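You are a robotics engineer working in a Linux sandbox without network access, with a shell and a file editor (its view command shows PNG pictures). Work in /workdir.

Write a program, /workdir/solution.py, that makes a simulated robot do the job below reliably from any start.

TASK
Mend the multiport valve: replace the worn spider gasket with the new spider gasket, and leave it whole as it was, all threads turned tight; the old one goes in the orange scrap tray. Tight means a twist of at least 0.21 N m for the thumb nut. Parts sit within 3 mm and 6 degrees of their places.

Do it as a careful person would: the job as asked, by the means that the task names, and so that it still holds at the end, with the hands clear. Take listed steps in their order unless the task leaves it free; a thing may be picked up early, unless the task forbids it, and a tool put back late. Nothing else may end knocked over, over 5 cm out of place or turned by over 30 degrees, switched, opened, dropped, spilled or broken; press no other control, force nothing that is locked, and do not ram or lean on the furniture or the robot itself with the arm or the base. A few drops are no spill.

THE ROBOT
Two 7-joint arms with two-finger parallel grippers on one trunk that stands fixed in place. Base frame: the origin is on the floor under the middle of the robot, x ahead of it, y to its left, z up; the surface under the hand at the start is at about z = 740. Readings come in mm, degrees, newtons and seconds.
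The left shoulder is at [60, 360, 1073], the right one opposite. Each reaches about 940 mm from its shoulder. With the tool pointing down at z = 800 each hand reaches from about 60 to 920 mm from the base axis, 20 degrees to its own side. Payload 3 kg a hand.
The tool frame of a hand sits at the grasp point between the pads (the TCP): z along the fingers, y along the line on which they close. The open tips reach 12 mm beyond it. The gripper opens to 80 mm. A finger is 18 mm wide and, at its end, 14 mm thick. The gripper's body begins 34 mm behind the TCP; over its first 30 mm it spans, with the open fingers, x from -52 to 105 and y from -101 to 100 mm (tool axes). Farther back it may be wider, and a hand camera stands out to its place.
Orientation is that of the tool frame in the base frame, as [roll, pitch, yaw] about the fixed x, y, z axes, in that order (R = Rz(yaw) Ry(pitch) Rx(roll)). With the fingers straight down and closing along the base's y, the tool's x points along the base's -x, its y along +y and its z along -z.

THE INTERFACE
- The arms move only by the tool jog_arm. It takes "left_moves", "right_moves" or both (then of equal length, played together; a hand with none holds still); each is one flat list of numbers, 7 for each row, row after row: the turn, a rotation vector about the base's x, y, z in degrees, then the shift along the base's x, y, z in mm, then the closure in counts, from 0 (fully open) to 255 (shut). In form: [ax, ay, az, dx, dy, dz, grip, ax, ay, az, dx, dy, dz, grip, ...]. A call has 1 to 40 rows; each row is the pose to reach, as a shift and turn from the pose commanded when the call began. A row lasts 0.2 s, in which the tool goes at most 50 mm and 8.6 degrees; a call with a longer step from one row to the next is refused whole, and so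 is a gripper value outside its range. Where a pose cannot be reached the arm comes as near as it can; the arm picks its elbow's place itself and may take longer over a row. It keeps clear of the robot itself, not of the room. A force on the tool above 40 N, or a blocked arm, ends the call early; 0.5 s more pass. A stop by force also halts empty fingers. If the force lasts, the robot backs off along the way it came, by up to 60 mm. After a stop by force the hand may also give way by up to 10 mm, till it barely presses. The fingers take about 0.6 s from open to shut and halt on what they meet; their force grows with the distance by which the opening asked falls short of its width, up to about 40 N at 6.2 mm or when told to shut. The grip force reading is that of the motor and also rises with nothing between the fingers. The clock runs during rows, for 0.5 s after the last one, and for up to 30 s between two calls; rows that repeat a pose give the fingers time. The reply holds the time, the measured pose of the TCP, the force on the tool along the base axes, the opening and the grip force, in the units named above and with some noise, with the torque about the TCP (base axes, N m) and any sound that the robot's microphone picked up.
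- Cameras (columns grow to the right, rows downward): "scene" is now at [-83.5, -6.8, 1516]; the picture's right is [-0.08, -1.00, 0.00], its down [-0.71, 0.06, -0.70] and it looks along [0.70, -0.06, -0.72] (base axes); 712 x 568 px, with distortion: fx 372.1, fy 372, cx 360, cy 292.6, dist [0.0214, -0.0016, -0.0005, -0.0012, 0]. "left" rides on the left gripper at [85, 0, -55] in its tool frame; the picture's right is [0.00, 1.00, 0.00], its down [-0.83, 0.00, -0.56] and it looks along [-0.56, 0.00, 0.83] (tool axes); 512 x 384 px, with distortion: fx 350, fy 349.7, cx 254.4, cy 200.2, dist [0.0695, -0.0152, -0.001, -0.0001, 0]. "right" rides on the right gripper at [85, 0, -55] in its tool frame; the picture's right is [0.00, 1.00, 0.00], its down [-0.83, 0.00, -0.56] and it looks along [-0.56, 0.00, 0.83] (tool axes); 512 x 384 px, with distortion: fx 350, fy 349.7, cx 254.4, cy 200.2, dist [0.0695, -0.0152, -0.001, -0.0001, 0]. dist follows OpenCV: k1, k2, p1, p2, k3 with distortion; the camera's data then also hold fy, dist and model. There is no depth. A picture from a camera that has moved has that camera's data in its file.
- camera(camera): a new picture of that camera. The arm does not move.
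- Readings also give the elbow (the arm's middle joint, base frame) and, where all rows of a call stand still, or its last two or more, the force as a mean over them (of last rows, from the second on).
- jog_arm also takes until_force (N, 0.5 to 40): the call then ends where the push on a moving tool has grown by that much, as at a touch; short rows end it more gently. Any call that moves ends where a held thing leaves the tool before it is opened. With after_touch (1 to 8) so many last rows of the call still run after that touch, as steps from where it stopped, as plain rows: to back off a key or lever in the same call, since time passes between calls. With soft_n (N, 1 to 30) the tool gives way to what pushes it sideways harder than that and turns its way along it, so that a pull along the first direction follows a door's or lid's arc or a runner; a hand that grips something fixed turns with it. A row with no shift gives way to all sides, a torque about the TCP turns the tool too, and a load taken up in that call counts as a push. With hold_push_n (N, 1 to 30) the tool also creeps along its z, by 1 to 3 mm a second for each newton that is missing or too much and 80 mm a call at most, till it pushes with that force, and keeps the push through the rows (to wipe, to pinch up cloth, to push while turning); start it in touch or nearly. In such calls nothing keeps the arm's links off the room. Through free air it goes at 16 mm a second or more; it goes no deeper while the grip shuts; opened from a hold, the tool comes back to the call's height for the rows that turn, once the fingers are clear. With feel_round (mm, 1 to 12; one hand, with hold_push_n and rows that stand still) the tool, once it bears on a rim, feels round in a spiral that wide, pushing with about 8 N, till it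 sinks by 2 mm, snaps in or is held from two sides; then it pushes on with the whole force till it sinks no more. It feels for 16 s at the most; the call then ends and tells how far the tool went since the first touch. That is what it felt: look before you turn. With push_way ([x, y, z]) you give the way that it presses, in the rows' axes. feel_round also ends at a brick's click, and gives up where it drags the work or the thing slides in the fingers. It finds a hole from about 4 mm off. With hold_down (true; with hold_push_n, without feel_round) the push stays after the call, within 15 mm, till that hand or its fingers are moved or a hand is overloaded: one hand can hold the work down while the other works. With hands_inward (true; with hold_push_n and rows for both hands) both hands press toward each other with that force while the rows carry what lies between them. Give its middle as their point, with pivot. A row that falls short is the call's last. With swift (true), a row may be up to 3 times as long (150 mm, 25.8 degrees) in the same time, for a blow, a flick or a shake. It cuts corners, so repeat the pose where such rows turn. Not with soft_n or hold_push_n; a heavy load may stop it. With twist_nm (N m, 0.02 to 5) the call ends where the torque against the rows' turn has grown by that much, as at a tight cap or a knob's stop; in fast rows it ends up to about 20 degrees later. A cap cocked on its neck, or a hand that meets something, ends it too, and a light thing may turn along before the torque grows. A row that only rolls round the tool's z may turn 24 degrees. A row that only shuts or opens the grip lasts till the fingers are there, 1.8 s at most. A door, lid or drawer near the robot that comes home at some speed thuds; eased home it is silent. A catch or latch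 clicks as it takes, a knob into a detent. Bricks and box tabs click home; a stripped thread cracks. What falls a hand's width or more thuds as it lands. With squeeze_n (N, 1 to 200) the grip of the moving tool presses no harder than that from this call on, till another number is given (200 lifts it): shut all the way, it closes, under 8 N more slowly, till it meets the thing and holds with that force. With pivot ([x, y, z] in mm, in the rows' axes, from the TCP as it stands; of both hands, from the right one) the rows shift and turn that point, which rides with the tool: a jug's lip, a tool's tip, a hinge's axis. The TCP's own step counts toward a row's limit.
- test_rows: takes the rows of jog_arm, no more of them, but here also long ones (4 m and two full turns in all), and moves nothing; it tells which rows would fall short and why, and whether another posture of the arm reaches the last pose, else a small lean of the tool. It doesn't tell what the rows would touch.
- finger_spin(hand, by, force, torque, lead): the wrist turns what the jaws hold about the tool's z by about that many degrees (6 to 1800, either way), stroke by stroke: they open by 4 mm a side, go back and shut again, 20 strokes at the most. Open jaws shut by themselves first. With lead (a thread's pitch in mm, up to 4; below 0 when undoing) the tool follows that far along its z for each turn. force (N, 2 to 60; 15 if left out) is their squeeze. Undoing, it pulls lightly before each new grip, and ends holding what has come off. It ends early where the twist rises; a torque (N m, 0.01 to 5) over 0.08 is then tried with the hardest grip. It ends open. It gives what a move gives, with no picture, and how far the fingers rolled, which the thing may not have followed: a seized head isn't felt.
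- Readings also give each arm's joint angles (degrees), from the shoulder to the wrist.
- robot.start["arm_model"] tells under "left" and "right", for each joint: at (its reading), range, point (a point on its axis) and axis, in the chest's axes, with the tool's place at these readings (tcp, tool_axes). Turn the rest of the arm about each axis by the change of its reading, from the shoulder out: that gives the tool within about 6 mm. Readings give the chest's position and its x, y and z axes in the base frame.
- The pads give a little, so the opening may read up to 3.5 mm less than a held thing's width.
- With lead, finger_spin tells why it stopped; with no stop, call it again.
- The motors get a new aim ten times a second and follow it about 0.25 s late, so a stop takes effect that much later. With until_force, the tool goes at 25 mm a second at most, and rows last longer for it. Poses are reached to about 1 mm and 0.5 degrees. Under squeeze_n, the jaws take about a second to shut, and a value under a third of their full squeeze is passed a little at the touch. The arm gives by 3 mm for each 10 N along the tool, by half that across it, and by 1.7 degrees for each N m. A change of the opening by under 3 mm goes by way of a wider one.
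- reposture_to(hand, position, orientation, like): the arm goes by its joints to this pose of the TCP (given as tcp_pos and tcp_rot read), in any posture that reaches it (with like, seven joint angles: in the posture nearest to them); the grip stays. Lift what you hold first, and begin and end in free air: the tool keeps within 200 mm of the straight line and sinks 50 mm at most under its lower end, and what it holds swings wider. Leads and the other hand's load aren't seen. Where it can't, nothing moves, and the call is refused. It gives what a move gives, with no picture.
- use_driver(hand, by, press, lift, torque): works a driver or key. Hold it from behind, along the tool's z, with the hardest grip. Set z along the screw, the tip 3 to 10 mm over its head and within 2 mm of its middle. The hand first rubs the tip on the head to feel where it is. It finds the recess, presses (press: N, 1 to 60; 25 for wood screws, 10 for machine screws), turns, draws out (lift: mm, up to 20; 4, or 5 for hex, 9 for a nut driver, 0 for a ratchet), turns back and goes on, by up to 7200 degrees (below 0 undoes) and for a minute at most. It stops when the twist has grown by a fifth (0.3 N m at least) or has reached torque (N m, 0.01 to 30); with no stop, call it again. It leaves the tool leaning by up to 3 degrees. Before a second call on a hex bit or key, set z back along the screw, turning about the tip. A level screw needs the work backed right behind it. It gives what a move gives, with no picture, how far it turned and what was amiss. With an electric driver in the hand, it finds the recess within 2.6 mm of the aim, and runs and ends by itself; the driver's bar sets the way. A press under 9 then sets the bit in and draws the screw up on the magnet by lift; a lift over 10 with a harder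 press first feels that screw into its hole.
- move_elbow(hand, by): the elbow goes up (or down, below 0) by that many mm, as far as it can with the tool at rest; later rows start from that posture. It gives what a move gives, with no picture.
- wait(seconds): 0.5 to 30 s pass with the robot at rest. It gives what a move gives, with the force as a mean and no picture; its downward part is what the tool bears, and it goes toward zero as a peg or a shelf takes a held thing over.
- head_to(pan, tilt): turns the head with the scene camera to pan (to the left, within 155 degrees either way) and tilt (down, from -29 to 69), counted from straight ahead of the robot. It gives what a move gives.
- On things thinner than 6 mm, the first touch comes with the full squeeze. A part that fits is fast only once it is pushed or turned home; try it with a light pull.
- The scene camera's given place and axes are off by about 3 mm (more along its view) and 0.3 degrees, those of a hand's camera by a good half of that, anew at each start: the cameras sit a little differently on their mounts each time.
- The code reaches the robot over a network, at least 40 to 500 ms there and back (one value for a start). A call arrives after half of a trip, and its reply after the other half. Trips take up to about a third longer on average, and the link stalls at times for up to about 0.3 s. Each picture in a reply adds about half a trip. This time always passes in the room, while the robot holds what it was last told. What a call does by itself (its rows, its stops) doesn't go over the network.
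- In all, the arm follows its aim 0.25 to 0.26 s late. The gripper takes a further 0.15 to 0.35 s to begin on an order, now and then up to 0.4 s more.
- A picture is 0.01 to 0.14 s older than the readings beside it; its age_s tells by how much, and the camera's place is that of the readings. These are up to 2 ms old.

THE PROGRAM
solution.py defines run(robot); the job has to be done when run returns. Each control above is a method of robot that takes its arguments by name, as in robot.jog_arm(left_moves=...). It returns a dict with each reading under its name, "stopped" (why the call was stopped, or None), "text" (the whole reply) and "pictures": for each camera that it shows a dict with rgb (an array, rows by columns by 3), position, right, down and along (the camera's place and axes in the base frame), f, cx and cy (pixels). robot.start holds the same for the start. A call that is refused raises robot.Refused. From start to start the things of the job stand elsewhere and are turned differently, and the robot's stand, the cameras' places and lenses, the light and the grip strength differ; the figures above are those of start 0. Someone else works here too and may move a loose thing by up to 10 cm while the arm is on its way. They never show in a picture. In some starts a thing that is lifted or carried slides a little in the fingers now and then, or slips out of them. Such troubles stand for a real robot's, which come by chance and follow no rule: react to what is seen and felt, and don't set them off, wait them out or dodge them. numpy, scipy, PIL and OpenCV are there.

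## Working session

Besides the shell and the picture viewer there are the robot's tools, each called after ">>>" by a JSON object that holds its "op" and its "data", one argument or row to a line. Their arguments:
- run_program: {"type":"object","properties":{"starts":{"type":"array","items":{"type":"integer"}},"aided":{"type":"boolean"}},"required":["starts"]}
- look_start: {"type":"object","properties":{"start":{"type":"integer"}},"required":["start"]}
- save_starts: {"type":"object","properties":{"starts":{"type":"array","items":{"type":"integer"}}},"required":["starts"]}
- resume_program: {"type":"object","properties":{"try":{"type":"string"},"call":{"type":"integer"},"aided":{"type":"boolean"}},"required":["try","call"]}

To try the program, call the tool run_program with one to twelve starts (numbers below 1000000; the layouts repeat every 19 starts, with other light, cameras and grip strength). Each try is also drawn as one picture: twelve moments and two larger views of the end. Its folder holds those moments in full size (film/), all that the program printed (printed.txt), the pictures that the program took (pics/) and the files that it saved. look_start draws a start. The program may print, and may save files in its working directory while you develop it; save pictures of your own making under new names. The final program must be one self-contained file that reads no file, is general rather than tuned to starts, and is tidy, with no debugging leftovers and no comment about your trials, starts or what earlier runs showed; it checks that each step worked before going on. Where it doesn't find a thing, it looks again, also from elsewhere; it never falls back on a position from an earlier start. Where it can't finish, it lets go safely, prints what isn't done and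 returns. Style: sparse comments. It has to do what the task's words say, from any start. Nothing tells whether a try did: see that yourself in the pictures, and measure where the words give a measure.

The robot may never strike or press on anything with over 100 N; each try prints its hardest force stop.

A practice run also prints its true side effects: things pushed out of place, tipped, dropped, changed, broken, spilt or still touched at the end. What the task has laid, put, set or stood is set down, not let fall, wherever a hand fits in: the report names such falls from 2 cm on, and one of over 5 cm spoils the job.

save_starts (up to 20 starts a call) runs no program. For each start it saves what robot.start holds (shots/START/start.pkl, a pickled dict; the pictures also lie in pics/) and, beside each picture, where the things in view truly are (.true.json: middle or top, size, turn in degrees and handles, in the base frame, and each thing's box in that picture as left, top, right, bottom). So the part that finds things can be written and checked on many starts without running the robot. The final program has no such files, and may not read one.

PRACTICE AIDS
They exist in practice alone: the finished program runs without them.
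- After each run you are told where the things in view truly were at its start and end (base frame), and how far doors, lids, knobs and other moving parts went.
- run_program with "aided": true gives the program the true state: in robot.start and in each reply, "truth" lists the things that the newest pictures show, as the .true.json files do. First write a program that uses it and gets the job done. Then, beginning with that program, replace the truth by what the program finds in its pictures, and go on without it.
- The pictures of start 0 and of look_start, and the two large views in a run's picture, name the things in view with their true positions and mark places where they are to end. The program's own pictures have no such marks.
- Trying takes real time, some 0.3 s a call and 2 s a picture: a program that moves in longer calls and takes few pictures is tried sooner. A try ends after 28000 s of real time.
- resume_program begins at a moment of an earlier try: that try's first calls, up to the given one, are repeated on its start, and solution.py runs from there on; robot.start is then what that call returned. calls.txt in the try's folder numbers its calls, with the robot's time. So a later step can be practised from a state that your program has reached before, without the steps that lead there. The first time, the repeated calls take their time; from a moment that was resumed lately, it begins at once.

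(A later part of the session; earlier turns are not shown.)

```bash
cd /workdir; cut -c1-230 runs/017_start0/log.txt | head -170
```

```text
#1 2.8 jog left_mo=11 p[310.5 540.1 1020.3] r[-179.9 0.1 -180.0] F[-0.8 -1.0 -0.7] Mz0.02 w79.9 g0.2 j7 -21.5
#2 5.0 jog right_m=8 p[309.6 -539.0 1020.6] r[180.0 0.1 180.0] F[-0.7 0.8 0.2] Mz0.0 w80.0 g0.1 j7 -24.6
#3 6.2 hea pan=0,tilt=48
#4 6.2 cam camera=scene
#5 22.2 jog right_m=15 p[615.0 -84.5 1026.4] r[179.9 0.0 161.7] F[0.3 0.6 -0.5] Mz0.0 w80.0 g0.2 j7 48.5
#6 22.2 cam camera=right
#7 25.3 jog right_m=9 p[680.9 -112.7 956.8] r[-179.9 -0.1 112.0] F[0.2 0.6 1.2] Mz0.01 w80.0 g0.1 j7 93.0
#8 25.3 cam camera=right
#9 33.4 jog right_m=36 p[679.0 -114.2 955.2] r[179.9 -0.1 21.7] F[-0.7 0.7 0.0] Mz0.0 w80.0 g0.0 j7 -158.8
#10 33.4 cam camera=right
#11 37.0 jog right_m=14 p[678.7 -113.2 956.4] r[-179.8 -0.1 -68.3] F[0.8 0.0 0.0] Mz0.0 w80.0 g0.0 j7 -75.3
#12 37.0 cam camera=right
#13 40.6 jog right_m=14 p[679.5 -112.3 956.1] r[-179.9 0.1 -158.3] F[0.7 0.2 -0.3] Mz-0.04 w80.0 g0.1 j7 8.3
#14 40.6 cam camera=right
-- calibrate right [ 680.43 -110.32  737.61] yaw -0.1 tilt 0.0 mount [2.2624209800240553, 0.1845321715781098, 0.31978400472854335, -0.030681984803480368, 0.10624544667083652, 0.05935785777417113]
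#15 43.1 jog right_m=7 p[627.6 -184.8 890.9] r[180.0 -0.1 -162.8] F[0.8 -0.6 0.2] Mz0.0 w0.0 g31.1 j7 9.2
#16 45.8 jog right_m=18,until_f=4 p[627.7 -185.8 882.3] r[180.0 -0.1 -162.8] F[-0.1 0.1 -0.8] Mz0.03 w0.0 g31.2 j7 9.4
     >> stopped in row 11 (right hand): the force on the tool changed by as much as was asked; the commanded pose now lies on the row's line, as far along as the tool got
#17 46.6 jog right_m=1 p[627.3 -185.8 891.9] r[180.0 -0.1 -162.8] F[0.6 -0.6 -0.4] Mz0.01 w0.0 g31.3 j7 8.9
-- calibrate right [ 680.43 -110.32  740.29] yaw -0.1 tilt 0.0 mount [2.2486341675213546, 1.67067256659551, -1.8973071815143818, -0.03633799319023545, 0.10946155217382576, 0.05833642690217835]
#18 53.3 jog right_m=13 p[623.5 -489.7 911.0] r[179.8 0.1 166.9] F[-0.3 0.5 0.3] Mz0.01 w80.0 g0.0 j7 3.0
#19 53.3 cam camera=right
-- spot new gasket [ 659.69 -496.43  760.6 ] yaw 41.6 tilt 0.1 q [0.98 0.2  0.21 0.23]
-- locate new gasket [ 659.69 -496.43  760.6 ] yaw 41.6 tilt 0.1  | est-true [-0.3  -0.43  1.1 ] dyaw -0.4 true [660.0, -496.0, 763.0] yaw -30.0 tilt 0
== pick handle
#20 58.0 jog right_m=15 p[680.5 -110.1 923.3] r[179.8 3.2 179.6] F[-0.3 -0.5 -0.3] Mz-0.02 w44.4 g0.1 j7 31.6
#21 59.0 jog right_m=2 p[679.6 -110.1 923.7] r[-179.7 2.7 -179.8] F[0.4 -0.2 0.0] Mz-0.01 w44.4 g0.2 j7 31.2
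#22 60.0 jog right_m=2 p[679.5 -110.3 923.9] r[179.8 3.2 -179.9] F[0.3 0.2 0.6] Mz0.0 w44.4 g0.0 j7 31.1
#23 62.2 jog right_m=8,until_f=5 p[679.0 -110.3 892.7] r[179.8 3.2 -179.9] F[0.0 0.1 0.5] Mz-0.01 w44.4 g0.0 j7 31.9
-- reach_for handle [ 680.44 -110.32  877.79] yaw -0.1 tilt 3.0  | est-true [-0.14 -0.28  0.89] dyaw -0.1 true [644.0, -110.0, 887.0] yaw 0.0 tilt 3
#24 64.0 jog right_m=1 p[678.8 -110.2 892.7] r[-179.8 3.2 -180.0] F[-0.6 -0.2 0.5] Mz-0.03 w25.6 g40.4 j7 32.4
#25 65.6 jog right_m=5,until_f=15 p[679.2 -110.8 914.3] r[-179.8 3.2 -180.0] F[-0.2 -0.6 -0.2] Mz0.01 w25.6 g40.0 j7 31.6
== park handle
-- vacancy handle [660.43 109.68 740.29] yaw 44.9 tilt 0.0
#26 69.6 jog right_m=16 p[658.3 109.4 814.5] r[-179.9 0.2 -135.5] F[1.1 -0.2 -0.9] Mz-0.01 w25.6 g39.4 j7 4.6
#27 69.6 cam camera=right
-- regard handle slide [-3.66 -0.42  0.86] [-0.02 -0.67 -0.37] q [1. 1. 1. 1. 1. 1. 1.]  | est-true [ 2.73  1.3  -0.4 ] dyaw -0.1 true [633.0, 85.0, 811.0] yaw 45.0 tilt 0
#28 71.0 jog right_m=2 p[658.0 107.6 805.9] r[-179.9 -1.0 -135.2] F[0.4 0.6 -0.9] Mz0.0 w25.6 g40.3 j7 4.0
#29 72.0 jog right_m=2 p[657.6 107.9 805.3] r[179.7 -0.6 -135.2] F[0.0 0.6 0.0] Mz-0.02 w25.6 g39.8 j7 4.0
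#30 73.1 jog right_m=2 p[658.1 107.5 805.3] r[-179.9 -0.9 -135.7] F[0.7 -0.3 0.3] Mz0.02 w25.6 g40.4 j7 4.5
#31 76.8 jog right_m=18,until_f=3.5 p[658.4 106.7 755.2] r[-179.6 -0.5 -135.7] F[0.6 0.4 0.6] Mz-0.01 w25.6 g39.7 j7 4.6
     >> stopped in row 16 (right hand): the force on the tool changed by as much as was asked; the commanded pose now lies on the row's line, as far along as the tool got
#32 78.2 jog right_m=1 p[658.1 106.5 755.2] r[179.7 -0.5 -135.7] F[0.3 0.4 1.2] Mz0.01 w44.5 g0.1 j7 4.2
#33 79.6 jog right_m=4 p[658.5 105.8 785.2] r[179.6 -0.5 -135.7] F[-0.2 -0.9 -0.5] Mz0.0 w44.5 g0.0 j7 4.1
== pick thumb nut 1
#34 83.0 jog right_m=14 p[773.5 -110.7 892.0] r[180.0 -0.3 179.8] F[-0.1 0.0 0.3] Mz-0.04 w40.6 g0.1 j7 26.0
#35 84.0 jog right_m=2 p[771.8 -110.0 892.2] r[-180.0 0.2 179.9] F[-0.2 0.0 -0.9] Mz0.01 w40.6 g0.0 j7 26.3
#36 85.1 jog right_m=2 p[771.8 -109.9 892.1] r[-180.0 0.2 179.9] F[0.1 0.3 0.2] Mz0.02 w40.6 g0.0 j7 26.3
#37 86.1 jog right_m=2 p[771.9 -111.0 891.7] r[180.0 -0.3 -179.7] F[0.0 -0.2 0.1] Mz0.01 w40.6 g0.1 j7 25.6
#38 88.1 jog right_m=7,until_f=5 p[772.2 -110.5 867.5] r[180.0 -0.3 -179.6] F[-1.0 -0.1 -0.3] Mz0.01 w40.6 g0.1 j7 25.8
-- reach_for thumb nut 1 [ 772.44 -110.42  836.28] yaw -0.1 tilt 0.0  | est-true [ 0.44 -0.42  0.28] dyaw -0.1 true [772.0, -110.0, 853.0] yaw 0.0 tilt 0
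#39 89.3 jog right_m=1 p[772.2 -110.0 867.5] r[-180.0 -0.3 -179.7] F[0.1 2.4 1.2] Mz0.01 w28.8 g40.3 j7 25.8
== unscrew thumb nut 1
#40 90.1 jog right_m=1 p[772.2 -110.0 867.5] r[-180.0 -0.3 -179.7] F[0.9 1.7 -0.3] Mz-0.01 w28.8 g39.7 j7 25.8
#41 95.5 jog right_m=19 p[771.1 -110.6 868.9] r[179.9 -0.4 34.8] F[-3.5 1.1 1.7] Mz0.04 w29.0 g40.2 j7 -176.6
#42 103.2 jog right_m=28 p[770.9 -110.8 870.0] r[179.8 -0.1 34.7] F[-8.1 -2.0 -0.3] Mz0.07 w28.2 g40.2 j7 -176.9
#43 111.0 jog right_m=28 p[771.1 -110.7 870.4] r[179.8 -0.1 34.9] F[-3.6 0.7 -0.2] Mz-0.04 w28.2 g39.9 j7 -177.2
#44 118.5 jog right_m=28 p[771.3 -110.6 872.2] r[179.8 -0.2 34.8] F[-4.5 0.2 -0.2] Mz-0.02 w28.6 g40.4 j7 -177.4
#45 125.9 jog right_m=28 p[770.8 -110.9 872.9] r[179.9 0.0 34.9] F[-6.2 -1.7 -2.3] Mz0.03 w28.1 g40.2 j7 -177.3
#46 133.7 jog right_m=28 p[770.8 -110.8 874.1] r[179.8 -0.1 34.9] F[-7.9 -2.3 -0.4] Mz0.02 w28.1 g39.7 j7 -177.4
#47 141.6 jog right_m=28 p[771.2 -110.6 874.6] r[179.8 0.0 34.9] F[-3.8 0.1 -0.2] Mz0.05 w28.5 g40.2 j7 -177.5
#48 149.0 jog right_m=28 p[771.2 -110.7 874.9] r[179.8 0.0 35.0] F[-5.3 -0.9 2.1] Mz0.01 w28.5 g39.9 j7 -177.7
#49 150.4 jog right_m=4,until_f=5 p[771.7 -110.8 878.0] r[179.9 0.1 34.8] F[-1.8 0.1 -1.7] Mz-0.02 w28.5 g39.7 j7 -177.6
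#50 151.7 jog right_m=3,until_f=15 p[772.9 -111.0 892.9] r[179.8 -0.1 34.5] F[-0.2 -0.7 -1.3] Mz0.01 w28.5 g39.6 j7 -177.7
== park thumb nut 1
-- vacancy thumb nut 1 [ 740.43 -300.32  740.29] yaw 89.9 tilt 0.0
#51 160.3 jog right_m=38 p[741.7 -302.2 830.3] r[179.9 -0.3 150.3] F[1.3 0.4 -0.8] Mz0.0 w0.2 g21.4 j7 37.4
     >> heard: thud | stopped in row 38 (right hand): the held thing left the tool; the commanded pose is now the measured one
!! MISHAP in park the thumb nut 1 has slipped out
PRINT Trouble: the thumb nut 1 has slipped out.
== recover thumb nut 1
#52 161.6 jog right_m=1 p[741.7 -302.3 830.4] r[179.9 -0.3 150.3] F[-0.4 0.2 0.3] Mz0.02 w41.0 g0.1 j7 37.4
#53 163.0 jog right_m=3 p[741.3 -302.2 860.2] r[179.9 -0.3 150.3] F[0.1 0.9 -0.5] Mz0.01 w41.0 g0.0 j7 37.2
== pick thumb nut 1
#54 165.0 jog right_m=7 p[696.3 -304.4 890.7] r[179.9 -0.1 -175.2] F[0.2 -0.2 -0.1] Mz-0.01 w80.0 g0.1 j7 5.6
#55 165.0 cam camera=right
-- spot thumb nut 1 [ 739.62 -301.5   740.28] yaw 0.0 tilt 0.0 q [1.   0.19 0.28 0.23]
-- locate thumb nut 1 [ 739.62 -301.5   740.28] yaw 0.0 tilt 0.0  | est-true [-0.38 -0.5   0.28] dyaw -14.0 true [740.0, -301.0, 757.0] yaw -16.0 tilt 0
#56 167.9 jog right_m=9 p[738.2 -301.8 793.5] r[-179.9 0.1 150.0] F[0.6 -0.5 0.0] Mz0.01 w40.7 g0.1 j7 37.9
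#57 167.9 cam camera=right
#58 169.1 jog right_m=2 p[740.6 -301.7 798.4] r[-179.9 0.1 150.0] F[-0.5 -0.1 -0.4] Mz-0.01 w40.7 g0.1 j7 37.8
#59 170.2 jog right_m=2 p[740.4 -300.7 796.6] r[179.6 -0.1 150.0] F[-0.7 0.6 0.2] Mz-0.03 w40.7 g0.1 j7 37.4
#60 171.2 jog right_m=2 p[740.5 -301.9 796.7] r[-179.7 -0.3 149.9] F[-0.4 0.1 -0.4] Mz0.0 w40.7 g0.1 j7 37.7
#61 173.2 jog right_m=7,until_f=5 p[740.2 -302.2 772.2] r[-179.7 -0.3 150.0] F[0.4 -0.2 0.7] Mz0.0 w40.7 g0.1 j7 37.7
-- reach_for thumb nut 1 [ 740.09 -301.5   740.44] yaw -30.0 tilt 0.0  | est-true [ 0.09 -0.5   0.44] dyaw -14.0 true [740.0, -301.0, 757.0] yaw -16.0 tilt 0
#62 174.4 jog right_m=1 p[740.2 -302.3 772.1] r[-179.7 -0.3 150.0] F[0.0 0.0 0.0] Mz0.0 w27.9 g39.5 j7 37.7
#63 175.8 jog right_m=4,until_f=15 p[740.3 -301.9 791.8] r[-179.7 -0.3 150.0] F[-0.1 -0.2 0.8] Mz0.01 w27.9 g40.2 j7 37.6
== park thumb nut 1
-- vacancy thumb nut 1 [ 740.43 -300.32  740.29] yaw 89.9 tilt 0.0
#64 177.1 jog right_m=3 p[740.8 -300.1 831.6] r[-179.7 -0.3 149.9] F[0.4 0.3 -0.7] Mz0.0 w27.9 g40.1 j7 37.5
#65 177.1 cam camera=right
-- regard thumb nut 1 slide [ 0.15 -0.4   0.2 ] [ 0.02 -0.39  0.  ] q [0.91 0.91 0.92 0.92 0.9  0.92 0.91]  | est-true [ 0.45 -0.45  0.41] dyaw -14.1 true [740.0, -300.0, 817.0] yaw -16.0 tilt 0
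#66 178.6 jog right_m=2 p[740.8 -300.0 822.4] r[180.0 -0.3 150.0] F[0.3 -0.1 0.5] Mz0.0 w27.9 g39.7 j7 37.3
#67 179.6 jog right_m=2 p[742.1 -300.3 820.8] r[180.0 -0.3 150.0] F[0.7 0.4 -0.5] Mz0.0 w27.9 g39.9 j7 37.3
#68 180.6 jog right_m=2 p[740.5 -300.1 822.0] r[180.0 -0.3 150.0] F[0.6 -0.4 0.0] Mz0.01 w27.9 g40.1 j7 37.3
#69 184.2 jog right_m=18,until_f=3.5 p[740.2 -299.9 772.1] r[180.0 -0.3 150.0] F[0.4 -0.4 0.1] Mz-0.01 w27.9 g40.1 j7 37.4
     >> stopped in row 15 (right hand): the force on the tool changed by as much as was asked; the commanded pose now lies on the row's line, as far along as the tool got
#70 185.4 jog right_m=1 p[740.2 -299.9 772.1] r[180.0 -0.3 150.0] F[-0.3 -0.7 -0.5] Mz-0.01 w41.1 g0.1 j7 37.4
#71 186.7 jog right_m=3 p[739.5 -300.7 796.3] r[180.0 -0.3 150.0] F[-0.6 -0.3 -0.6] Mz-0.04 w41.1 g0.0 j7 37.2
== pick thumb nut 2
#72 190.5 jog right_m=16 p[626.7 -34.8 893.5] r[-180.0 -0.2 -150.4] F[0.6 0.4 0.0] Mz-0.03 w41.1 g0.0 j7 8.3
#73 191.6 jog right_m=2 p[628.0 -34.7 892.0] r[180.0 -0.2 -149.9] F[-0.6 -0.1 -0.9] Mz-0.04 w41.1 g0.1 j7 7.8
#74 192.6 jog right_m=2 p[628.0 -35.8 892.6] r[179.9 0.3 -149.9] F[-0.2 0.5 0.0] Mz-0.01 w41.1 g0.0 j7 7.7
#75 193.6 jog right_m=2 p[628.0 -34.9 892.2] r[179.9 0.3 -149.9] F[0.7 0.3 0.5] Mz0.0 w41.1 g0.0 j7 7.8
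#76 195.6 jog right_m=7,until_f=5 p[628.0 -33.6 866.7] r[179.9 0.3 -149.9] F[-0.2 0.0 0.0] Mz0.05 w41.1 g0.0 j7 8.4
-- reach_for thumb nut 2 [627.75 -34.9  836.3 ] yaw 29.9 tilt 0.0  | est-true [0.76 0.1  0.3 ] dyaw -0.1 true [627.0, -35.0, 853.0] yaw 0.0 tilt 0
#77 197.0 jog right_m=1 p[628.2 -34.0 866.7] r[179.9 0.3 -149.9] F[0.3 0.0 0.1] Mz0.01 w28.6 g39.7 j7 8.4
== unscrew thumb nut 2
#78 197.8 jog right_m=1 p[628.2 -34.0 866.7] r[180.0 0.3 -149.9] F[0.5 -0.9 0.1] Mz0.0 w28.6 g40.5 j7 8.4
#79 203.7 jog right_m=20 p[627.0 -34.7 867.9] r[-179.8 -0.1 45.2] F[-3.7 -0.2 0.4] Mz0.0 w27.9 g39.8 j7 -169.6
#80 211.3 jog right_m=28 p[626.8 -34.9 868.2] r[-179.8 -0.2 45.0] F[-3.8 -1.8 0.0] Mz0.02 w28.5 g39.7 j7 -169.6
#81 218.7 jog right_m=28 p[627.5 -34.3 869.6] r[-179.9 -0.2 44.7] F[-0.5 0.5 3.0] Mz0.01 w28.5 g40.6 j7 -169.1
#82 226.1 jog right_m=28 p[627.1 -34.6 870.0] r[-179.9 -0.1 44.7] F[0.7 1.1 0.5] Mz0.06 w28.2 g40.1 j7 -169.0
#83 233.6 jog right_m=28 p[627.3 -34.5 871.3] r[-179.9 -0.1 44.8] F[-0.6 -0.5 -0.2] Mz0.0 w28.3 g40.0 j7 -169.5
#84 241.0 jog right_m=28 p[627.0 -34.9 871.8] r[-179.8 0.0 45.2] F[-3.1 -1.5 -2.7] Mz-0.05 w28.7 g40.0 j7 -169.7
#85 248.6 jog right_m=28 p[627.2 -35.0 873.9] r[180.0 0.0 45.1] F[-4.3 -0.8 1.8] Mz0.05 w28.8 g39.5 j7 -170.0
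#86 256.2 jog right_m=28 p[627.3 -35.3 872.8] r[-179.9 0.1 45.0] F[-1.4 0.4 0.4] Mz-0.01 w28.7 g40.4 j7 -170.1
#87 257.6 jog right_m=4,until_f=5 p[627.4 -35.2 876.9] r[-179.9 0.0 44.8] F[-0.5 0.8 -0.7] Mz-0.02 w28.7 g40.2 j7 -170.1
#88 258.8 jog right_m=3,until_f=15 p[627.5 -35.0 891.3] r[-180.0 0.0 44.8] F[0.5 -0.5 0.6] Mz0.01 w28.7 g40.2 j7 -170.6
== park thumb nut 2
-- vacancy thumb nut 2 [ 760.43 -370.32  740.29] yaw -30.1 tilt 0.0
#89 267.1 jog right_m=38 p[761.3 -369.4 831.0] r[-180.0 0.1 -179.8] F[0.0 -0.4 0.1] Mz0.02 w28.7 g40.4 j7 4.8
#90 267.1 cam camera=right
-- regard thumb nut 2 slide [-0.27 -0.49 -2.18] [ 0.03 -0.    0.  ] q [0.92 0.92 0.92 0.92 0.92 0.92 0.9 ]  | est-true [ 0.6  -0.89  1.18] dyaw -4.8 true [761.0, -369.0, 818.0] yaw 5.0 tilt 0
#91 268.6 jog right_m=2 p[759.7 -370.2 818.4] r[-180.0 0.1 179.7] F[-0.4 -0.6 -0.6] Mz0.0 w28.7 g40.1 j7 5.3
#92 269.6 jog right_m=2 p[759.7 -369.3 819.0] r[179.9 0.1 179.7] F[-0.1 0.5 0.1] Mz0.0 w28.7 g39.5 j7 5.3
#93 270.6 jog right_m=2 p[760.8 -370.3 819.1] r[179.9 -0.4 -179.8] F[-0.1 -0.6 -0.6] Mz-0.01 w28.7 g39.8 j7 4.7
#94 274.2 jog right_m=18,until_f=3.5 p[761.2 -370.4 769.5] r[-180.0 -0.4 -179.8] F[-0.1 -0.7 -0.2] Mz-0.01 w28.7 g39.8 j7 5.0
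     >> stopped in row 15 (right hand): the force on the tool changed by as much as was asked; the commanded pose now lies on the row's line, as far along as the tool got
#95 275.4 jog right_m=1 p[760.6 -370.5 769.4] r[-180.0 -0.4 -179.8] F[0.3 0.2 -1.4] Mz0.02 w40.8 g0.1 j7 5.0
#96 276.6 jog right_m=3 p[760.4 -370.7 797.7] r[179.9 -0.4 -179.8] F[0.4 -0.6 0.7] Mz0.0 w40.8 g0.0 j7 4.7
== pick thumb nut 3
#97 280.5 jog right_m=16 p[625.3 -185.1 893.1] r[-179.6 0.1 -120.2] F[-1.2 0.5 -0.2] Mz0.0 w40.8 g0.1 j7 -32.2
#98 281.6 jog right_m=2 p[628.3 -186.2 892.1] r[179.9 -0.2 -120.2] F[-0.8 -0.5 0.1] Mz0.05 w40.8 g0.0 j7 -32.5
#99 282.6 jog right_m=2 p[628.3 -185.2 891.9] r[179.8 0.1 -119.8] F[0.8 0.1 -0.6] Mz0.0 w40.8 g0.0 j7 -33.1
#100 283.6 jog right_m=2 p[627.3 -186.4 892.3] r[179.8 0.1 -120.3] F[0.0 0.4 0.4] Mz-0.01 w40.8 g0.1 j7 -32.7
#101 285.6 jog right_m=7,until_f=5 p[628.4 -186.4 866.9] r[179.8 0.1 -120.3] F[0.0 -0.3 0.0] Mz0.0 w40.8 g0.0 j7 -31.6
-- reach_for thumb nut 3 [ 627.59 -185.62  836.29] yaw 59.9 tilt 0.0  | est-true [ 0.59 -0.62  0.29] dyaw -0.1 true [627.0, -185.0, 853.0] yaw 0.0 tilt 0
#102 286.8 jog right_m=1 p[627.1 -185.8 866.9] r[179.6 0.1 -120.2] F[-3.4 1.0 0.2] Mz0.05 w29.0 g39.8 j7 -31.8
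== unscrew thumb nut 3
#103 287.6 jog right_m=1 p[627.1 -185.8 866.9] r[179.6 0.1 -120.2] F[-4.6 0.5 0.7] Mz-0.01 w29.0 g40.2 j7 -31.8
#104 293.7 jog right_m=22 p[626.2 -186.0 868.5] r[180.0 0.1 32.4] F[-6.6 -0.8 -0.3] Mz0.01 w28.9 g40.1 j7 -169.0
#105 301.7 jog right_m=28 p[626.4 -185.6 869.5] r[180.0 0.0 32.2] F[-7.9 -0.3 0.2] Mz0.03 w28.6 g40.0 j7 -169.4
#106 309.4 jog right_m=28 p[626.6 -185.7 870.5] r[-179.9 0.1 32.6] F[-8.2 -0.4 1.6] Mz-0.02 w28.5 g39.9 j7 -170.2
#107 317.2 jog right_m=28 p[627.0 -185.4 871.0] r[180.0 -0.1 32.2] F[-0.2 2.8 -3.8] Mz0.02 w28.5 g39.7 j7 -170.2
#108 325.2 jog right_m=28 p[626.7 -185.7 872.4] r[-179.9 0.0 32.4] F[-4.4 1.4 0.1] Mz-0.01 w28.4 g39.3 j7 -170.9
#109 332.3 jog right_m=28 p[626.8 -185.8 873.3] r[-179.9 0.1 32.1] F[-3.8 0.0 0.9] Mz0.0 w28.3 g39.8 j7 -170.8
#110 339.7 jog right_m=28 p[627.2 -185.5 874.3] r[180.0 -0.1 32.3] F[-3.5 1.6 -0.6] Mz0.05 w28.1 g39.5 j7 -171.2
#111 347.2 jog right_m=28 p[627.1 -186.0 874.3] r[-179.8 0.0 32.2] F[-4.6 -0.2 3.9] Mz0.0 w28.1 g39.7 j7 -171.2
#112 348.6 jog right_m=4,until_f=5 p[626.9 -185.8 877.5] r[180.0 0.0 31.9] F[-0.9 0.3 -1.1] Mz0.0 w28.1 g39.9 j7 -171.0
#113 349.8 jog right_m=3,until_f=15 p[628.0 -186.2 892.2] r[180.0 0.0 31.8] F[0.0 0.2 -0.3] Mz0.02 w28.1 g39.9 j7 -171.9
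== park thumb nut 3
-- vacancy thumb nut 3 [580.43 129.68 740.29] yaw -0.1 tilt 0.0
#114 353.7 jog right_m=30 p[600.5 -15.0 895.2] r[179.8 0.2 -65.8] F[-0.9 0.7 -0.2] Mz0.0 w0.0 g21.7 j7 -67.4
     >> stopped in row 16 (right hand): the held thing left the tool; the commanded pose is now the measured one
!! MISHAP in park the thumb nut 3 has slipped out
PRINT Trouble: the thumb nut 3 has slipped out.
== recover thumb nut 3
#115 355.0 jog right_m=1 p[601.3 -17.3 896.4] r[179.7 0.2 -66.0] F[-0.9 0.5 0.2] Mz-0.03 w41.5 g0.1 j7 -67.4
#116 356.2 jog right_m=3 p[601.2 -17.0 926.2] r[179.8 0.2 -66.0] F[0.0 -0.4 -0.5] Mz0.0 w41.5 g0.1 j7 -68.6
== pick thumb nut 3
#117 359.5 jog right_m=13 p[563.5 -40.6 891.4] r[-179.9 0.0 -147.6] F[0.1 0.8 -0.1] Mz-0.01 w80.4 g0.0 j7 8.1
#118 359.5 cam camera=right
-- spot thumb nut 3 None q [0.28 0.14 0.29 0.18]
#119 361.9 jog right_m=7 p[670.6 -48.1 923.0] r[180.0 -0.2 -152.9] F[0.6 0.3 -0.6] Mz0.01 w80.4 g0.1 j7 6.8
#120 361.9 cam camera=right
-- spot thumb nut 3 None q [0.32 0.27 0.3  0.29]
#121 364.7 jog right_m=8 p[564.6 84.8 889.1] r[-179.9 -0.2 -139.0] F[0.4 -0.4 -0.3] Mz-0.01 w80.4 g0.1 j7 9.9
#122 364.7 cam camera=right
-- spot thumb nut 3 None q [0.32 0.3  0.1  0.19]
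```

View /workdir/runs/017_start0/film.png

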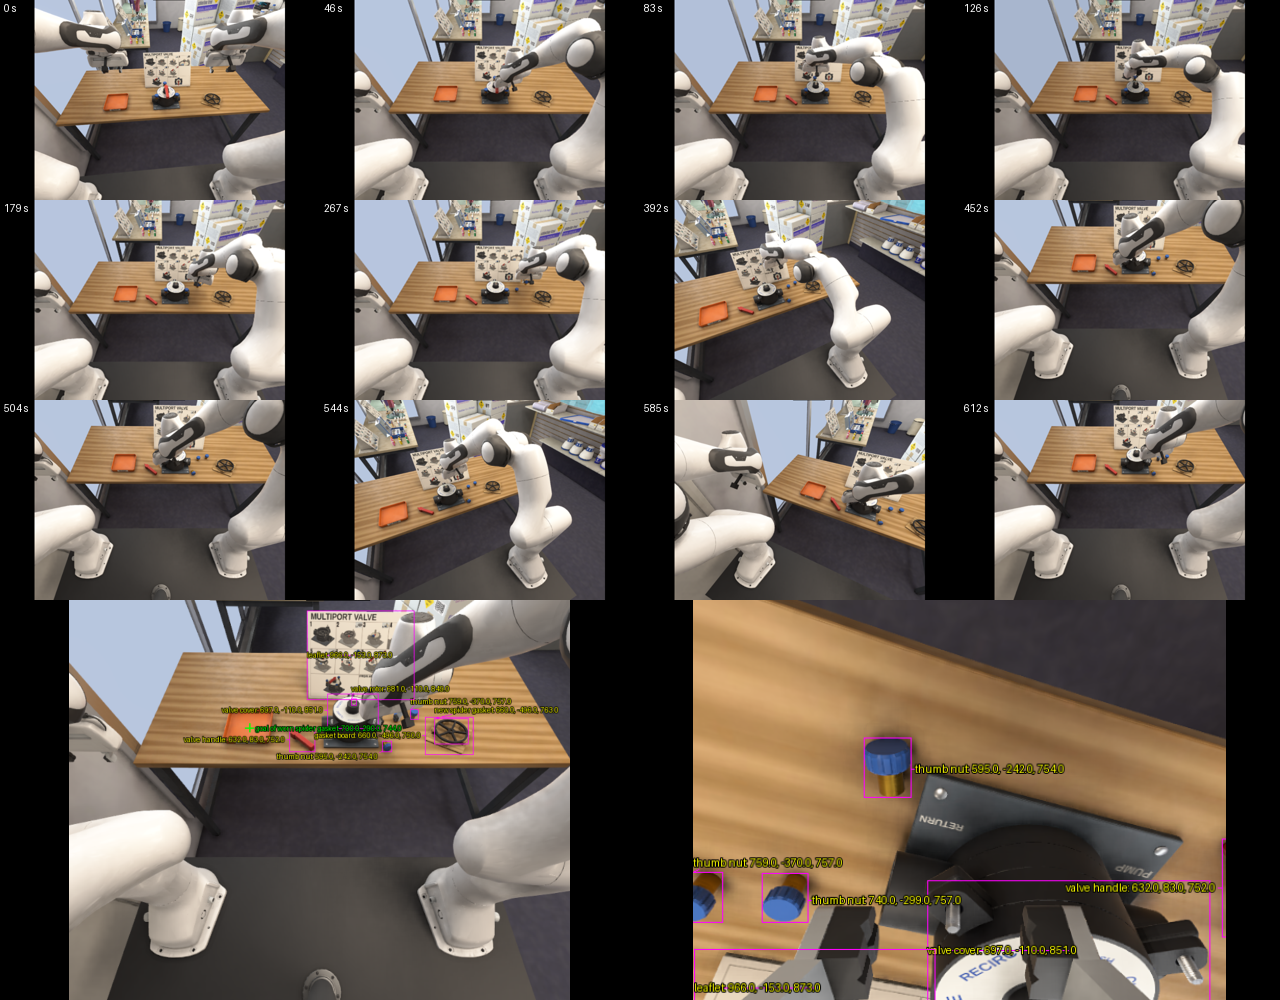

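```bash
cd /workdir && for s in 12 17 2; do echo START $s; grep -E '^(--|!!|==)|heard|left the' runs/017_start$s/log.txt | grep -v 'spot\|vacancy' | cut -c1-200 | head -48; done
```

```text
START 12
-- calibrate right [780.07 -59.21 740.07] yaw -0.1 tilt 0.0 mount [0.2417817073071284, 0.24531550204298333, 0.26208851707071334, -0.18285542299153856, 0.21206976358287508, 0.11063235738778987]
-- calibrate right [780.07 -59.21 740.3 ] yaw -0.1 tilt 0.0 mount [0.24101785832372125, 0.37313942719957444, 0.07223245067286062, -0.18338855439352986, 0.21217110662062788, 0.11131799348169942]
-- locate new gasket [ 782.28 -325.48  760.89] yaw 10.2 tilt 0.2  | est-true [-0.72  0.51  1.39] dyaw 0.2 true [783.0, -326.0, 763.0] yaw 10.0 tilt 0
== pick handle
-- reach_for handle [780.08 -59.22 877.8 ] yaw -0.1 tilt 3.0  | est-true [-0.5   0.84  0.9 ] dyaw -0.1 true [744.0, -60.0, 887.0] yaw 0.0 tilt 3
== park handle
-- regard handle slide [-4.69  0.31  2.44] [-0.02  0.12  0.49] q [1.   1.   1.   1.   0.99 1.   1.  ]  | est-true [-1.15  3.08 -1.01] dyaw -0.7 true [660.0, 65.0, 814.0] yaw 90.0 tilt 0
== pick thumb nut 1
-- reach_for thumb nut 1 [872.07 -59.39 836.3 ] yaw -150.1 tilt 0.0  | est-true [0.07 0.61 0.3 ] dyaw -0.1 true [872.0, -60.0, 853.0] yaw 0.0 tilt 0
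== unscrew thumb nut 1
== park thumb nut 1
-- regard thumb nut 1 slide [-0.  0.  0.] [0. 0. 0.] q [0.33 0.28 0.32 0.   0.17 0.33 0.32]  | est-true [ 0.52 -0.16  1.  ] dyaw -7.8 true [670.0, -191.0, 816.0] yaw 158.0 tilt 1
== pick thumb nut 2
-- reach_for thumb nut 2 [727.44  16.24 836.31] yaw 29.9 tilt 0.0  | est-true [0.45 1.24 0.31] dyaw -0.1 true [727.0, 15.0, 853.0] yaw 0.0 tilt 0
== unscrew thumb nut 2
== park thumb nut 2
-- regard thumb nut 2 slide [-0.57  0.69 -2.17] [-0.06 -0.09 -0.  ] q [0.95 0.96 0.95 0.95 0.96 0.95 0.96]  | est-true [-0.07  0.54  0.77] dyaw -3.0 true [658.0, -241.0, 817.0] yaw 33.0 tilt 0
== pick thumb nut 3
-- reach_for thumb nut 3 [ 727.16 -134.48  836.29] yaw 59.9 tilt 0.0  | est-true [0.17 0.51 0.29] dyaw -0.1 true [727.0, -135.0, 853.0] yaw 0.0 tilt 0
== unscrew thumb nut 3
== park thumb nut 3
-- regard thumb nut 3 slide [-1.3   0.82 -1.13] [-0.09 -0.45 -0.  ] q [0.89 0.88 0.91 0.9  0.88 0.91 0.88]  | est-true [0.47 0.25 0.62] dyaw -12.0 true [661.0, -378.0, 816.0] yaw 12.0 tilt 0
== pick cover
-- reach_for cover [780.07 -59.22 828.3 ] yaw -0.1 tilt 0.0  | est-true [-0.93  0.75  0.8 ] dyaw -0.1 true [797.0, -60.0, 851.0] yaw 0.0 tilt 0
== park cover
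-- regard cover slide [-0.53  0.76 -1.29] [-0.19  0.04 -0.02] q [0.95 0.95 0.95 0.95 0.95 0.95 0.95]  | est-true [-0.28  0.44  0.37] dyaw -0.2 true [747.0, -528.0, 822.0] yaw 0.0 tilt 0
== pick rotor
-- reach_for rotor [780.07 -59.22 807.3 ] yaw -0.1 tilt 0.0 
!! MISHAP in pick the fingers have missed the rotor
== recover rotor
== pick rotor
-- reach_for rotor [780.07 -59.22 807.3 ] yaw -0.1 tilt 0.0 
!! MISHAP in pick the fingers have missed the rotor
== recover rotor
== pick rotor
-- reach_for rotor [780.07 -59.22 807.3 ] yaw -0.1 tilt 0.0 
!! MISHAP in pick the fingers have missed the rotor
== recover rotor
== pick rotor
-- reach_for rotor [780.07 -59.22 807.3 ] yaw -0.1 tilt 0.0 
!! MISHAP in pick the fingers have missed the rotor
== recover rotor
== pick rotor
-- reach_for rotor [780.07 -59.22 807.3 ] yaw -0.1 tilt 0.0 
!! MISHAP in pick the fingers have missed the rotor
== recover rotor
== pick rotor
-- reach_for rotor [780.07 -59.22 807.3 ] yaw -0.1 tilt 0.0 
START 17
-- calibrate left [680.09  39.85 739.03] yaw -0.0 tilt 0.0 mount [0.8164912266346428, 0.5766523213824787, 0.0754731820123115, -0.11403598230486886, -0.20902598156787588, -0.03529587735351071]
-- calibrate left [680.09  39.85 740.4 ] yaw -0.0 tilt 0.0 mount [0.8100231210214056, 1.332521436421321, -1.0502688902526423, -0.116524479387532, -0.20793637918819685, -0.03488855047362539]
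-- calibrate right [680.09  39.85 740.4 ] yaw -0.0 tilt 0.0 mount [-0.6426142628870593, -0.5253892974542904, 1.4233877270299735, -0.12126303211590367, -0.28213612392182186, 0.1486292652718441]
-- locate new gasket [ 751.69 -396.51  760.97] yaw 39.3 tilt 0.0  | est-true [-1.3   0.49  1.47] dyaw 0.3 true [753.0, -397.0, 763.0] yaw -33.0 tilt 0
== pick handle
-- reach_for handle [680.1   39.85 877.9 ] yaw -0.0 tilt 3.0  | est-true [-0.48 -0.13  1.  ] dyaw -0.0 true [644.0, 40.0, 887.0] yaw 0.0 tilt 3
== park handle
-- regard handle slide [-2.74  0.3   0.7 ] [ 0.03  0.28 -0.08] q [1. 1. 1. 1. 1. 1. 1.]  | est-true [ 1.63  0.06 -0.28] dyaw 0.1 true [715.0, 251.0, 811.0] yaw 0.0 tilt 0
== pick thumb nut 1
-- reach_for thumb nut 1 [772.1   39.79 836.39] yaw -0.0 tilt 0.0  | est-true [ 0.1  -0.21  0.39] dyaw -0.0 true [772.0, 40.0, 853.0] yaw 0.0 tilt 0
== unscrew thumb nut 1
== park thumb nut 1
-- regard thumb nut 1 slide [ 0.35  0.28 -0.65] [-0.02 -0.19 -0.  ] q [0.93 0.91 0.9  0.9  0.91 0.9  0.93]  | est-true [-0.15  0.29  0.65] dyaw -1.0 true [589.0, 200.0, 817.0] yaw 121.0 tilt 0
== pick thumb nut 2
-- reach_for thumb nut 2 [627.37 115.24 836.4 ] yaw -60.0 tilt 0.0  | est-true [0.37 0.24 0.4 ] dyaw -0.0 true [627.0, 115.0, 853.0] yaw 0.0 tilt 0
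== unscrew thumb nut 2
== park thumb nut 2
-- regard thumb nut 2 slide [ 0.93  0.22 -0.18] [-0.02  0.04  0.  ] q [0.94 0.94 0.95 0.95 0.94 0.95 0.94]  | est-true [0.2  0.79 0.17] dyaw 2.2 true [588.0, -121.0, 817.0] yaw 178.0 tilt 0
== pick thumb nut 3
-- reach_for thumb nut 3 [627.28 -35.48 836.4 ] yaw -120.0 tilt 0.0  | est-true [0.28 0.52 0.4 ] dyaw -0.0 true [627.0, -36.0, 853.0] yaw 0.0 tilt 0
== unscrew thumb nut 3
== park thumb nut 3
-- regard thumb nut 3 slide [-0.39  0.26 -0.42] [-0.02 -0.04 -0.  ] q [0.9  0.9  0.91 0.91 0.86 0.91 0.9 ]  | est-true [0.05 0.41 0.62] dyaw -9.9 true [590.0, 281.0, 817.0] yaw 160.0 tilt 0
== pick cover
-- reach_for cover [680.09  39.85 828.4 ] yaw -0.0 tilt 0.0  | est-true [-0.9  -0.16  0.9 ] dyaw -0.0 true [697.0, 40.0, 851.0] yaw 0.0 tilt 0
== park cover
-- regard cover slide [-0.45  0.31 -1.2 ] [-0.16 -0.18  0.11] q [0.92 0.92 0.92 0.92 0.92 0.92 0.92]  | est-true [-0.7   0.62  0.55] dyaw -0.1 true [756.0, 672.0, 824.0] yaw 0.0 tilt 0
== pick rotor
-- reach_for rotor [680.09  39.85 807.4 ] yaw -0.0 tilt 0.0 
!! MISHAP in pick the fingers have missed the rotor
== recover rotor
== pick rotor
-- reach_for rotor [680.09  39.85 807.4 ] yaw -0.0 tilt 0.0 
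!! MISHAP in pick the fingers have missed the rotor
== recover rotor
== pick rotor
-- reach_for rotor [680.09  39.85 807.4 ] yaw -0.0 tilt 0.0 
!! MISHAP in pick the fingers have missed the rotor
== recover rotor
== pick rotor
-- reach_for rotor [680.09  39.85 807.4 ] yaw -0.0 tilt 0.0 
!! MISHAP in pick the fingers have missed the rotor
== recover rotor
== pick rotor
-- reach_for rotor [680.09  39.85 807.4 ] yaw -0.0 tilt 0.0 
!! MISHAP in pick the fingers have missed the rotor
== recover rotor
== pick rotor
START 2
-- calibrate right [ 729.19 -110.16  736.55] yaw 0.1 tilt 0.0 mount [0.10507829527552773, -0.34693023072088014, -0.0021008660655347433, -0.1736027296010025, 0.08704578394249893, 0.0569554076988451]
-- calibrate right [ 729.19 -110.16  740.19] yaw 0.1 tilt 0.0 mount [0.10275220051824051, 1.6696961578329825, -3.0039165391064184, -0.18074301524292086, 0.08895002369741, 0.0477178040450393]
-- locate new gasket [ 838.57 -533.05  760.49] yaw 25.4 tilt 0.2  | est-true [-1.43 -0.06  0.99] dyaw 0.4 true [840.0, -533.0, 763.0] yaw 25.0 tilt 0
== pick handle
-- reach_for handle [ 729.19 -110.16  877.69] yaw 0.1 tilt 3.0  | est-true [-1.39 -0.21  0.79] dyaw 0.1 true [694.0, -110.0, 887.0] yaw 0.0 tilt 3
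== park handle
-- regard handle slide [-2.87  0.09  0.82] [-0.01 -1.06  0.02] q [1. 1. 1. 1. 1. 1. 1.]  | est-true [ 1.39  1.61 -0.62] dyaw -0.1 true [663.0, -506.0, 811.0] yaw 45.0 tilt 0
== pick thumb nut 1
-- reach_for thumb nut 1 [ 821.19 -110.01  836.18] yaw 30.1 tilt 0.0  | est-true [-0.81 -0.01  0.18] dyaw 0.1 true [822.0, -110.0, 853.0] yaw 0.0 tilt 0
== unscrew thumb nut 1
== park thumb nut 1
     >> stopped in row 8 (right hand): the held thing left the tool; the commanded pose is now the measured one
!! MISHAP in park the thumb nut 1 has slipped out
== recover thumb nut 1
== pick thumb nut 1
!! MISHAP in locate the thumb nut 1 is not found
== recover thumb nut 1
== pick thumb nut 1
!! MISHAP in locate the thumb nut 1 is not found
== recover thumb nut 1
== pick thumb nut 1
!! MISHAP in locate the thumb nut 1 is not found
== recover thumb nut 1
== pick thumb nut 1
!! MISHAP in locate the thumb nut 1 is not found
== recover thumb nut 1
== pick thumb nut 1
!! MISHAP in locate the thumb nut 1 is not found
== recover thumb nut 1
```

```bash
cd /workdir && grep -n -B14 -A6 'left the tool' runs/017_start2/log.txt | cut -c1-200; grep -A22 '== pick rotor' runs/017_start17/log.txt | head -14 | cut -c1-200; ls runs/017_start2; head -c 1500 runs/017_start2/printed.txt
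```

```text
55-#41 98.5 jog right_m=1 p[820.3 -111.5 867.2] r[179.9 0.2 -149.6] F[1.3 -0.6 0.2] Mz-0.01 w28.8 g39.7 j7 -8.9
56-#42 104.3 jog right_m=20 p[822.4 -110.0 867.6] r[179.7 0.2 33.5] F[11.2 4.4 -1.2] Mz0.02 w28.7 g40.4 j7 -187.6
57-#43 112.2 jog right_m=28 p[821.6 -110.5 869.0] r[-179.9 0.3 33.3] F[9.0 2.5 -1.4] Mz0.04 w28.4 g39.7 j7 -188.1
58-#44 120.4 jog right_m=28 p[821.7 -110.6 869.6] r[179.9 0.1 33.5] F[7.4 -0.4 -0.7] Mz0.05 w28.2 g40.5 j7 -188.2
59-#45 128.5 jog right_m=28 p[821.9 -110.3 871.1] r[179.8 0.4 33.2] F[9.0 3.0 -0.7] Mz0.01 w28.2 g40.2 j7 -188.3
60-#46 136.4 jog right_m=28 p[821.4 -110.6 871.9] r[179.8 0.3 33.1] F[5.1 0.4 -0.5] Mz0.01 w28.2 g40.2 j7 -188.2
61-#47 144.4 jog right_m=28 p[821.7 -110.4 873.3] r[179.8 0.0 33.6] F[6.0 1.0 0.2] Mz0.04 w28.5 g39.8 j7 -188.6
62-#48 152.4 jog right_m=28 p[822.0 -110.3 874.7] r[179.9 -0.1 33.6] F[7.9 2.9 0.0] Mz-0.02 w28.5 g40.0 j7 -188.7
63-#49 160.2 jog right_m=28 p[821.8 -110.2 874.3] r[179.8 0.1 33.8] F[2.8 0.7 -0.7] Mz0.0 w28.6 g40.3 j7 -189.0
64-#50 161.8 jog right_m=4,until_f=5 p[821.5 -110.4 877.1] r[179.8 0.2 33.7] F[2.1 0.2 -1.1] Mz-0.01 w28.6 g40.5 j7 -188.9
65-#51 163.1 jog right_m=3,until_f=15 p[820.4 -110.5 891.8] r[179.9 0.3 33.5] F[-1.0 -0.2 -0.6] Mz0.02 w28.6 g40.1 j7 -188.7
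66-== park thumb nut 1
67--- vacancy thumb nut 1 [639.19  49.84 740.19] yaw -29.9 tilt 0.0
68-#52 165.4 jog right_m=38 p[796.8 -90.0 915.3] r[179.6 0.6 1.4] F[-0.5 -0.2 0.0] Mz-0.01 w0.0 g21.2 j7 -154.1
69:     >> stopped in row 8 (right hand): the held thing left the tool; the commanded pose is now the measured one
70-!! MISHAP in park the thumb nut 1 has slipped out
71-PRINT Trouble: the thumb nut 1 has slipped out.
72-== recover thumb nut 1
73-#53 166.8 jog right_m=1 p[797.0 -88.5 915.9] r[-180.0 0.6 1.4] F[0.7 0.4 -0.1] Mz0.02 w40.8 g0.0 j7 -154.2
74-#54 168.2 jog right_m=3 p[797.1 -89.2 945.2] r[-180.0 0.5 1.4] F[0.1 -0.2 -0.2] Mz-0.01 w40.8 g0.0 j7 -154.6
75-== pick thumb nut 1
== pick rotor
#127 379.6 jog left_mo=23 p[680.3 39.1 913.3] r[180.0 -0.3 90.2] F[0.3 0.3 0.1] Mz0.01 w29.7 g0.0 j7 -50.0
#128 380.6 jog left_mo=2 p[680.4 40.2 913.6] r[180.0 -0.3 90.2] F[-0.4 -0.6 -1.1] Mz0.02 w29.7 g0.0 j7 -50.1
#129 381.6 jog left_mo=2 p[679.9 39.9 913.6] r[179.9 0.2 89.7] F[-0.4 0.7 0.3] Mz0.0 w29.7 g0.0 j7 -50.7
#130 383.5 jog left_mo=7,until_f=5 p[679.5 39.5 886.2] r[-180.0 0.2 89.7] F[0.2 -0.5 -0.1] Mz0.0 w29.7 g0.2 j7 -50.1
-- reach_for rotor [680.09  39.85 807.4 ] yaw -0.0 tilt 0.0 
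#131 384.7 jog left_mo=1 p[679.7 39.5 886.3] r[-180.0 0.2 89.7] F[0.6 0.0 0.4] Mz-0.02 w16.7 g43.0 j7 -50.2
!! MISHAP in pick the fingers have missed the rotor
PRINT Trouble: the fingers have missed the rotor.
== recover rotor
#132 385.9 jog left_mo=1 p[679.7 39.5 886.3] r[-180.0 0.2 89.7] F[-0.8 0.7 0.2] Mz0.04 w29.8 g0.1 j7 -50.2
#133 387.2 jog left_mo=3 p[679.6 38.8 916.4] r[-180.0 0.2 89.7] F[-0.5 -0.3 0.0] Mz0.03 w29.8 g0.1 j7 -50.8
== pick rotor
#134 388.4 jog left_mo=3 p[679.7 38.9 913.6] r[-180.0 0.2 90.2] F[0.3 0.4 -0.7] Mz0.01 w29.8 g0.1 j7 -50.3
calls.txt
film
film.png
log.txt
pics
printed.txt
solution.py
truth.txt
Trouble: the thumb nut 1 has slipped out.
Trouble: the thumb nut 1 is not found.
Trouble: the thumb nut 1 is not found.
Trouble: the thumb nut 1 is not found.
Trouble: the thumb nut 1 is not found.
Trouble: the thumb nut 1 is not found.
Not done: the thumb nut 1 is not found.
```

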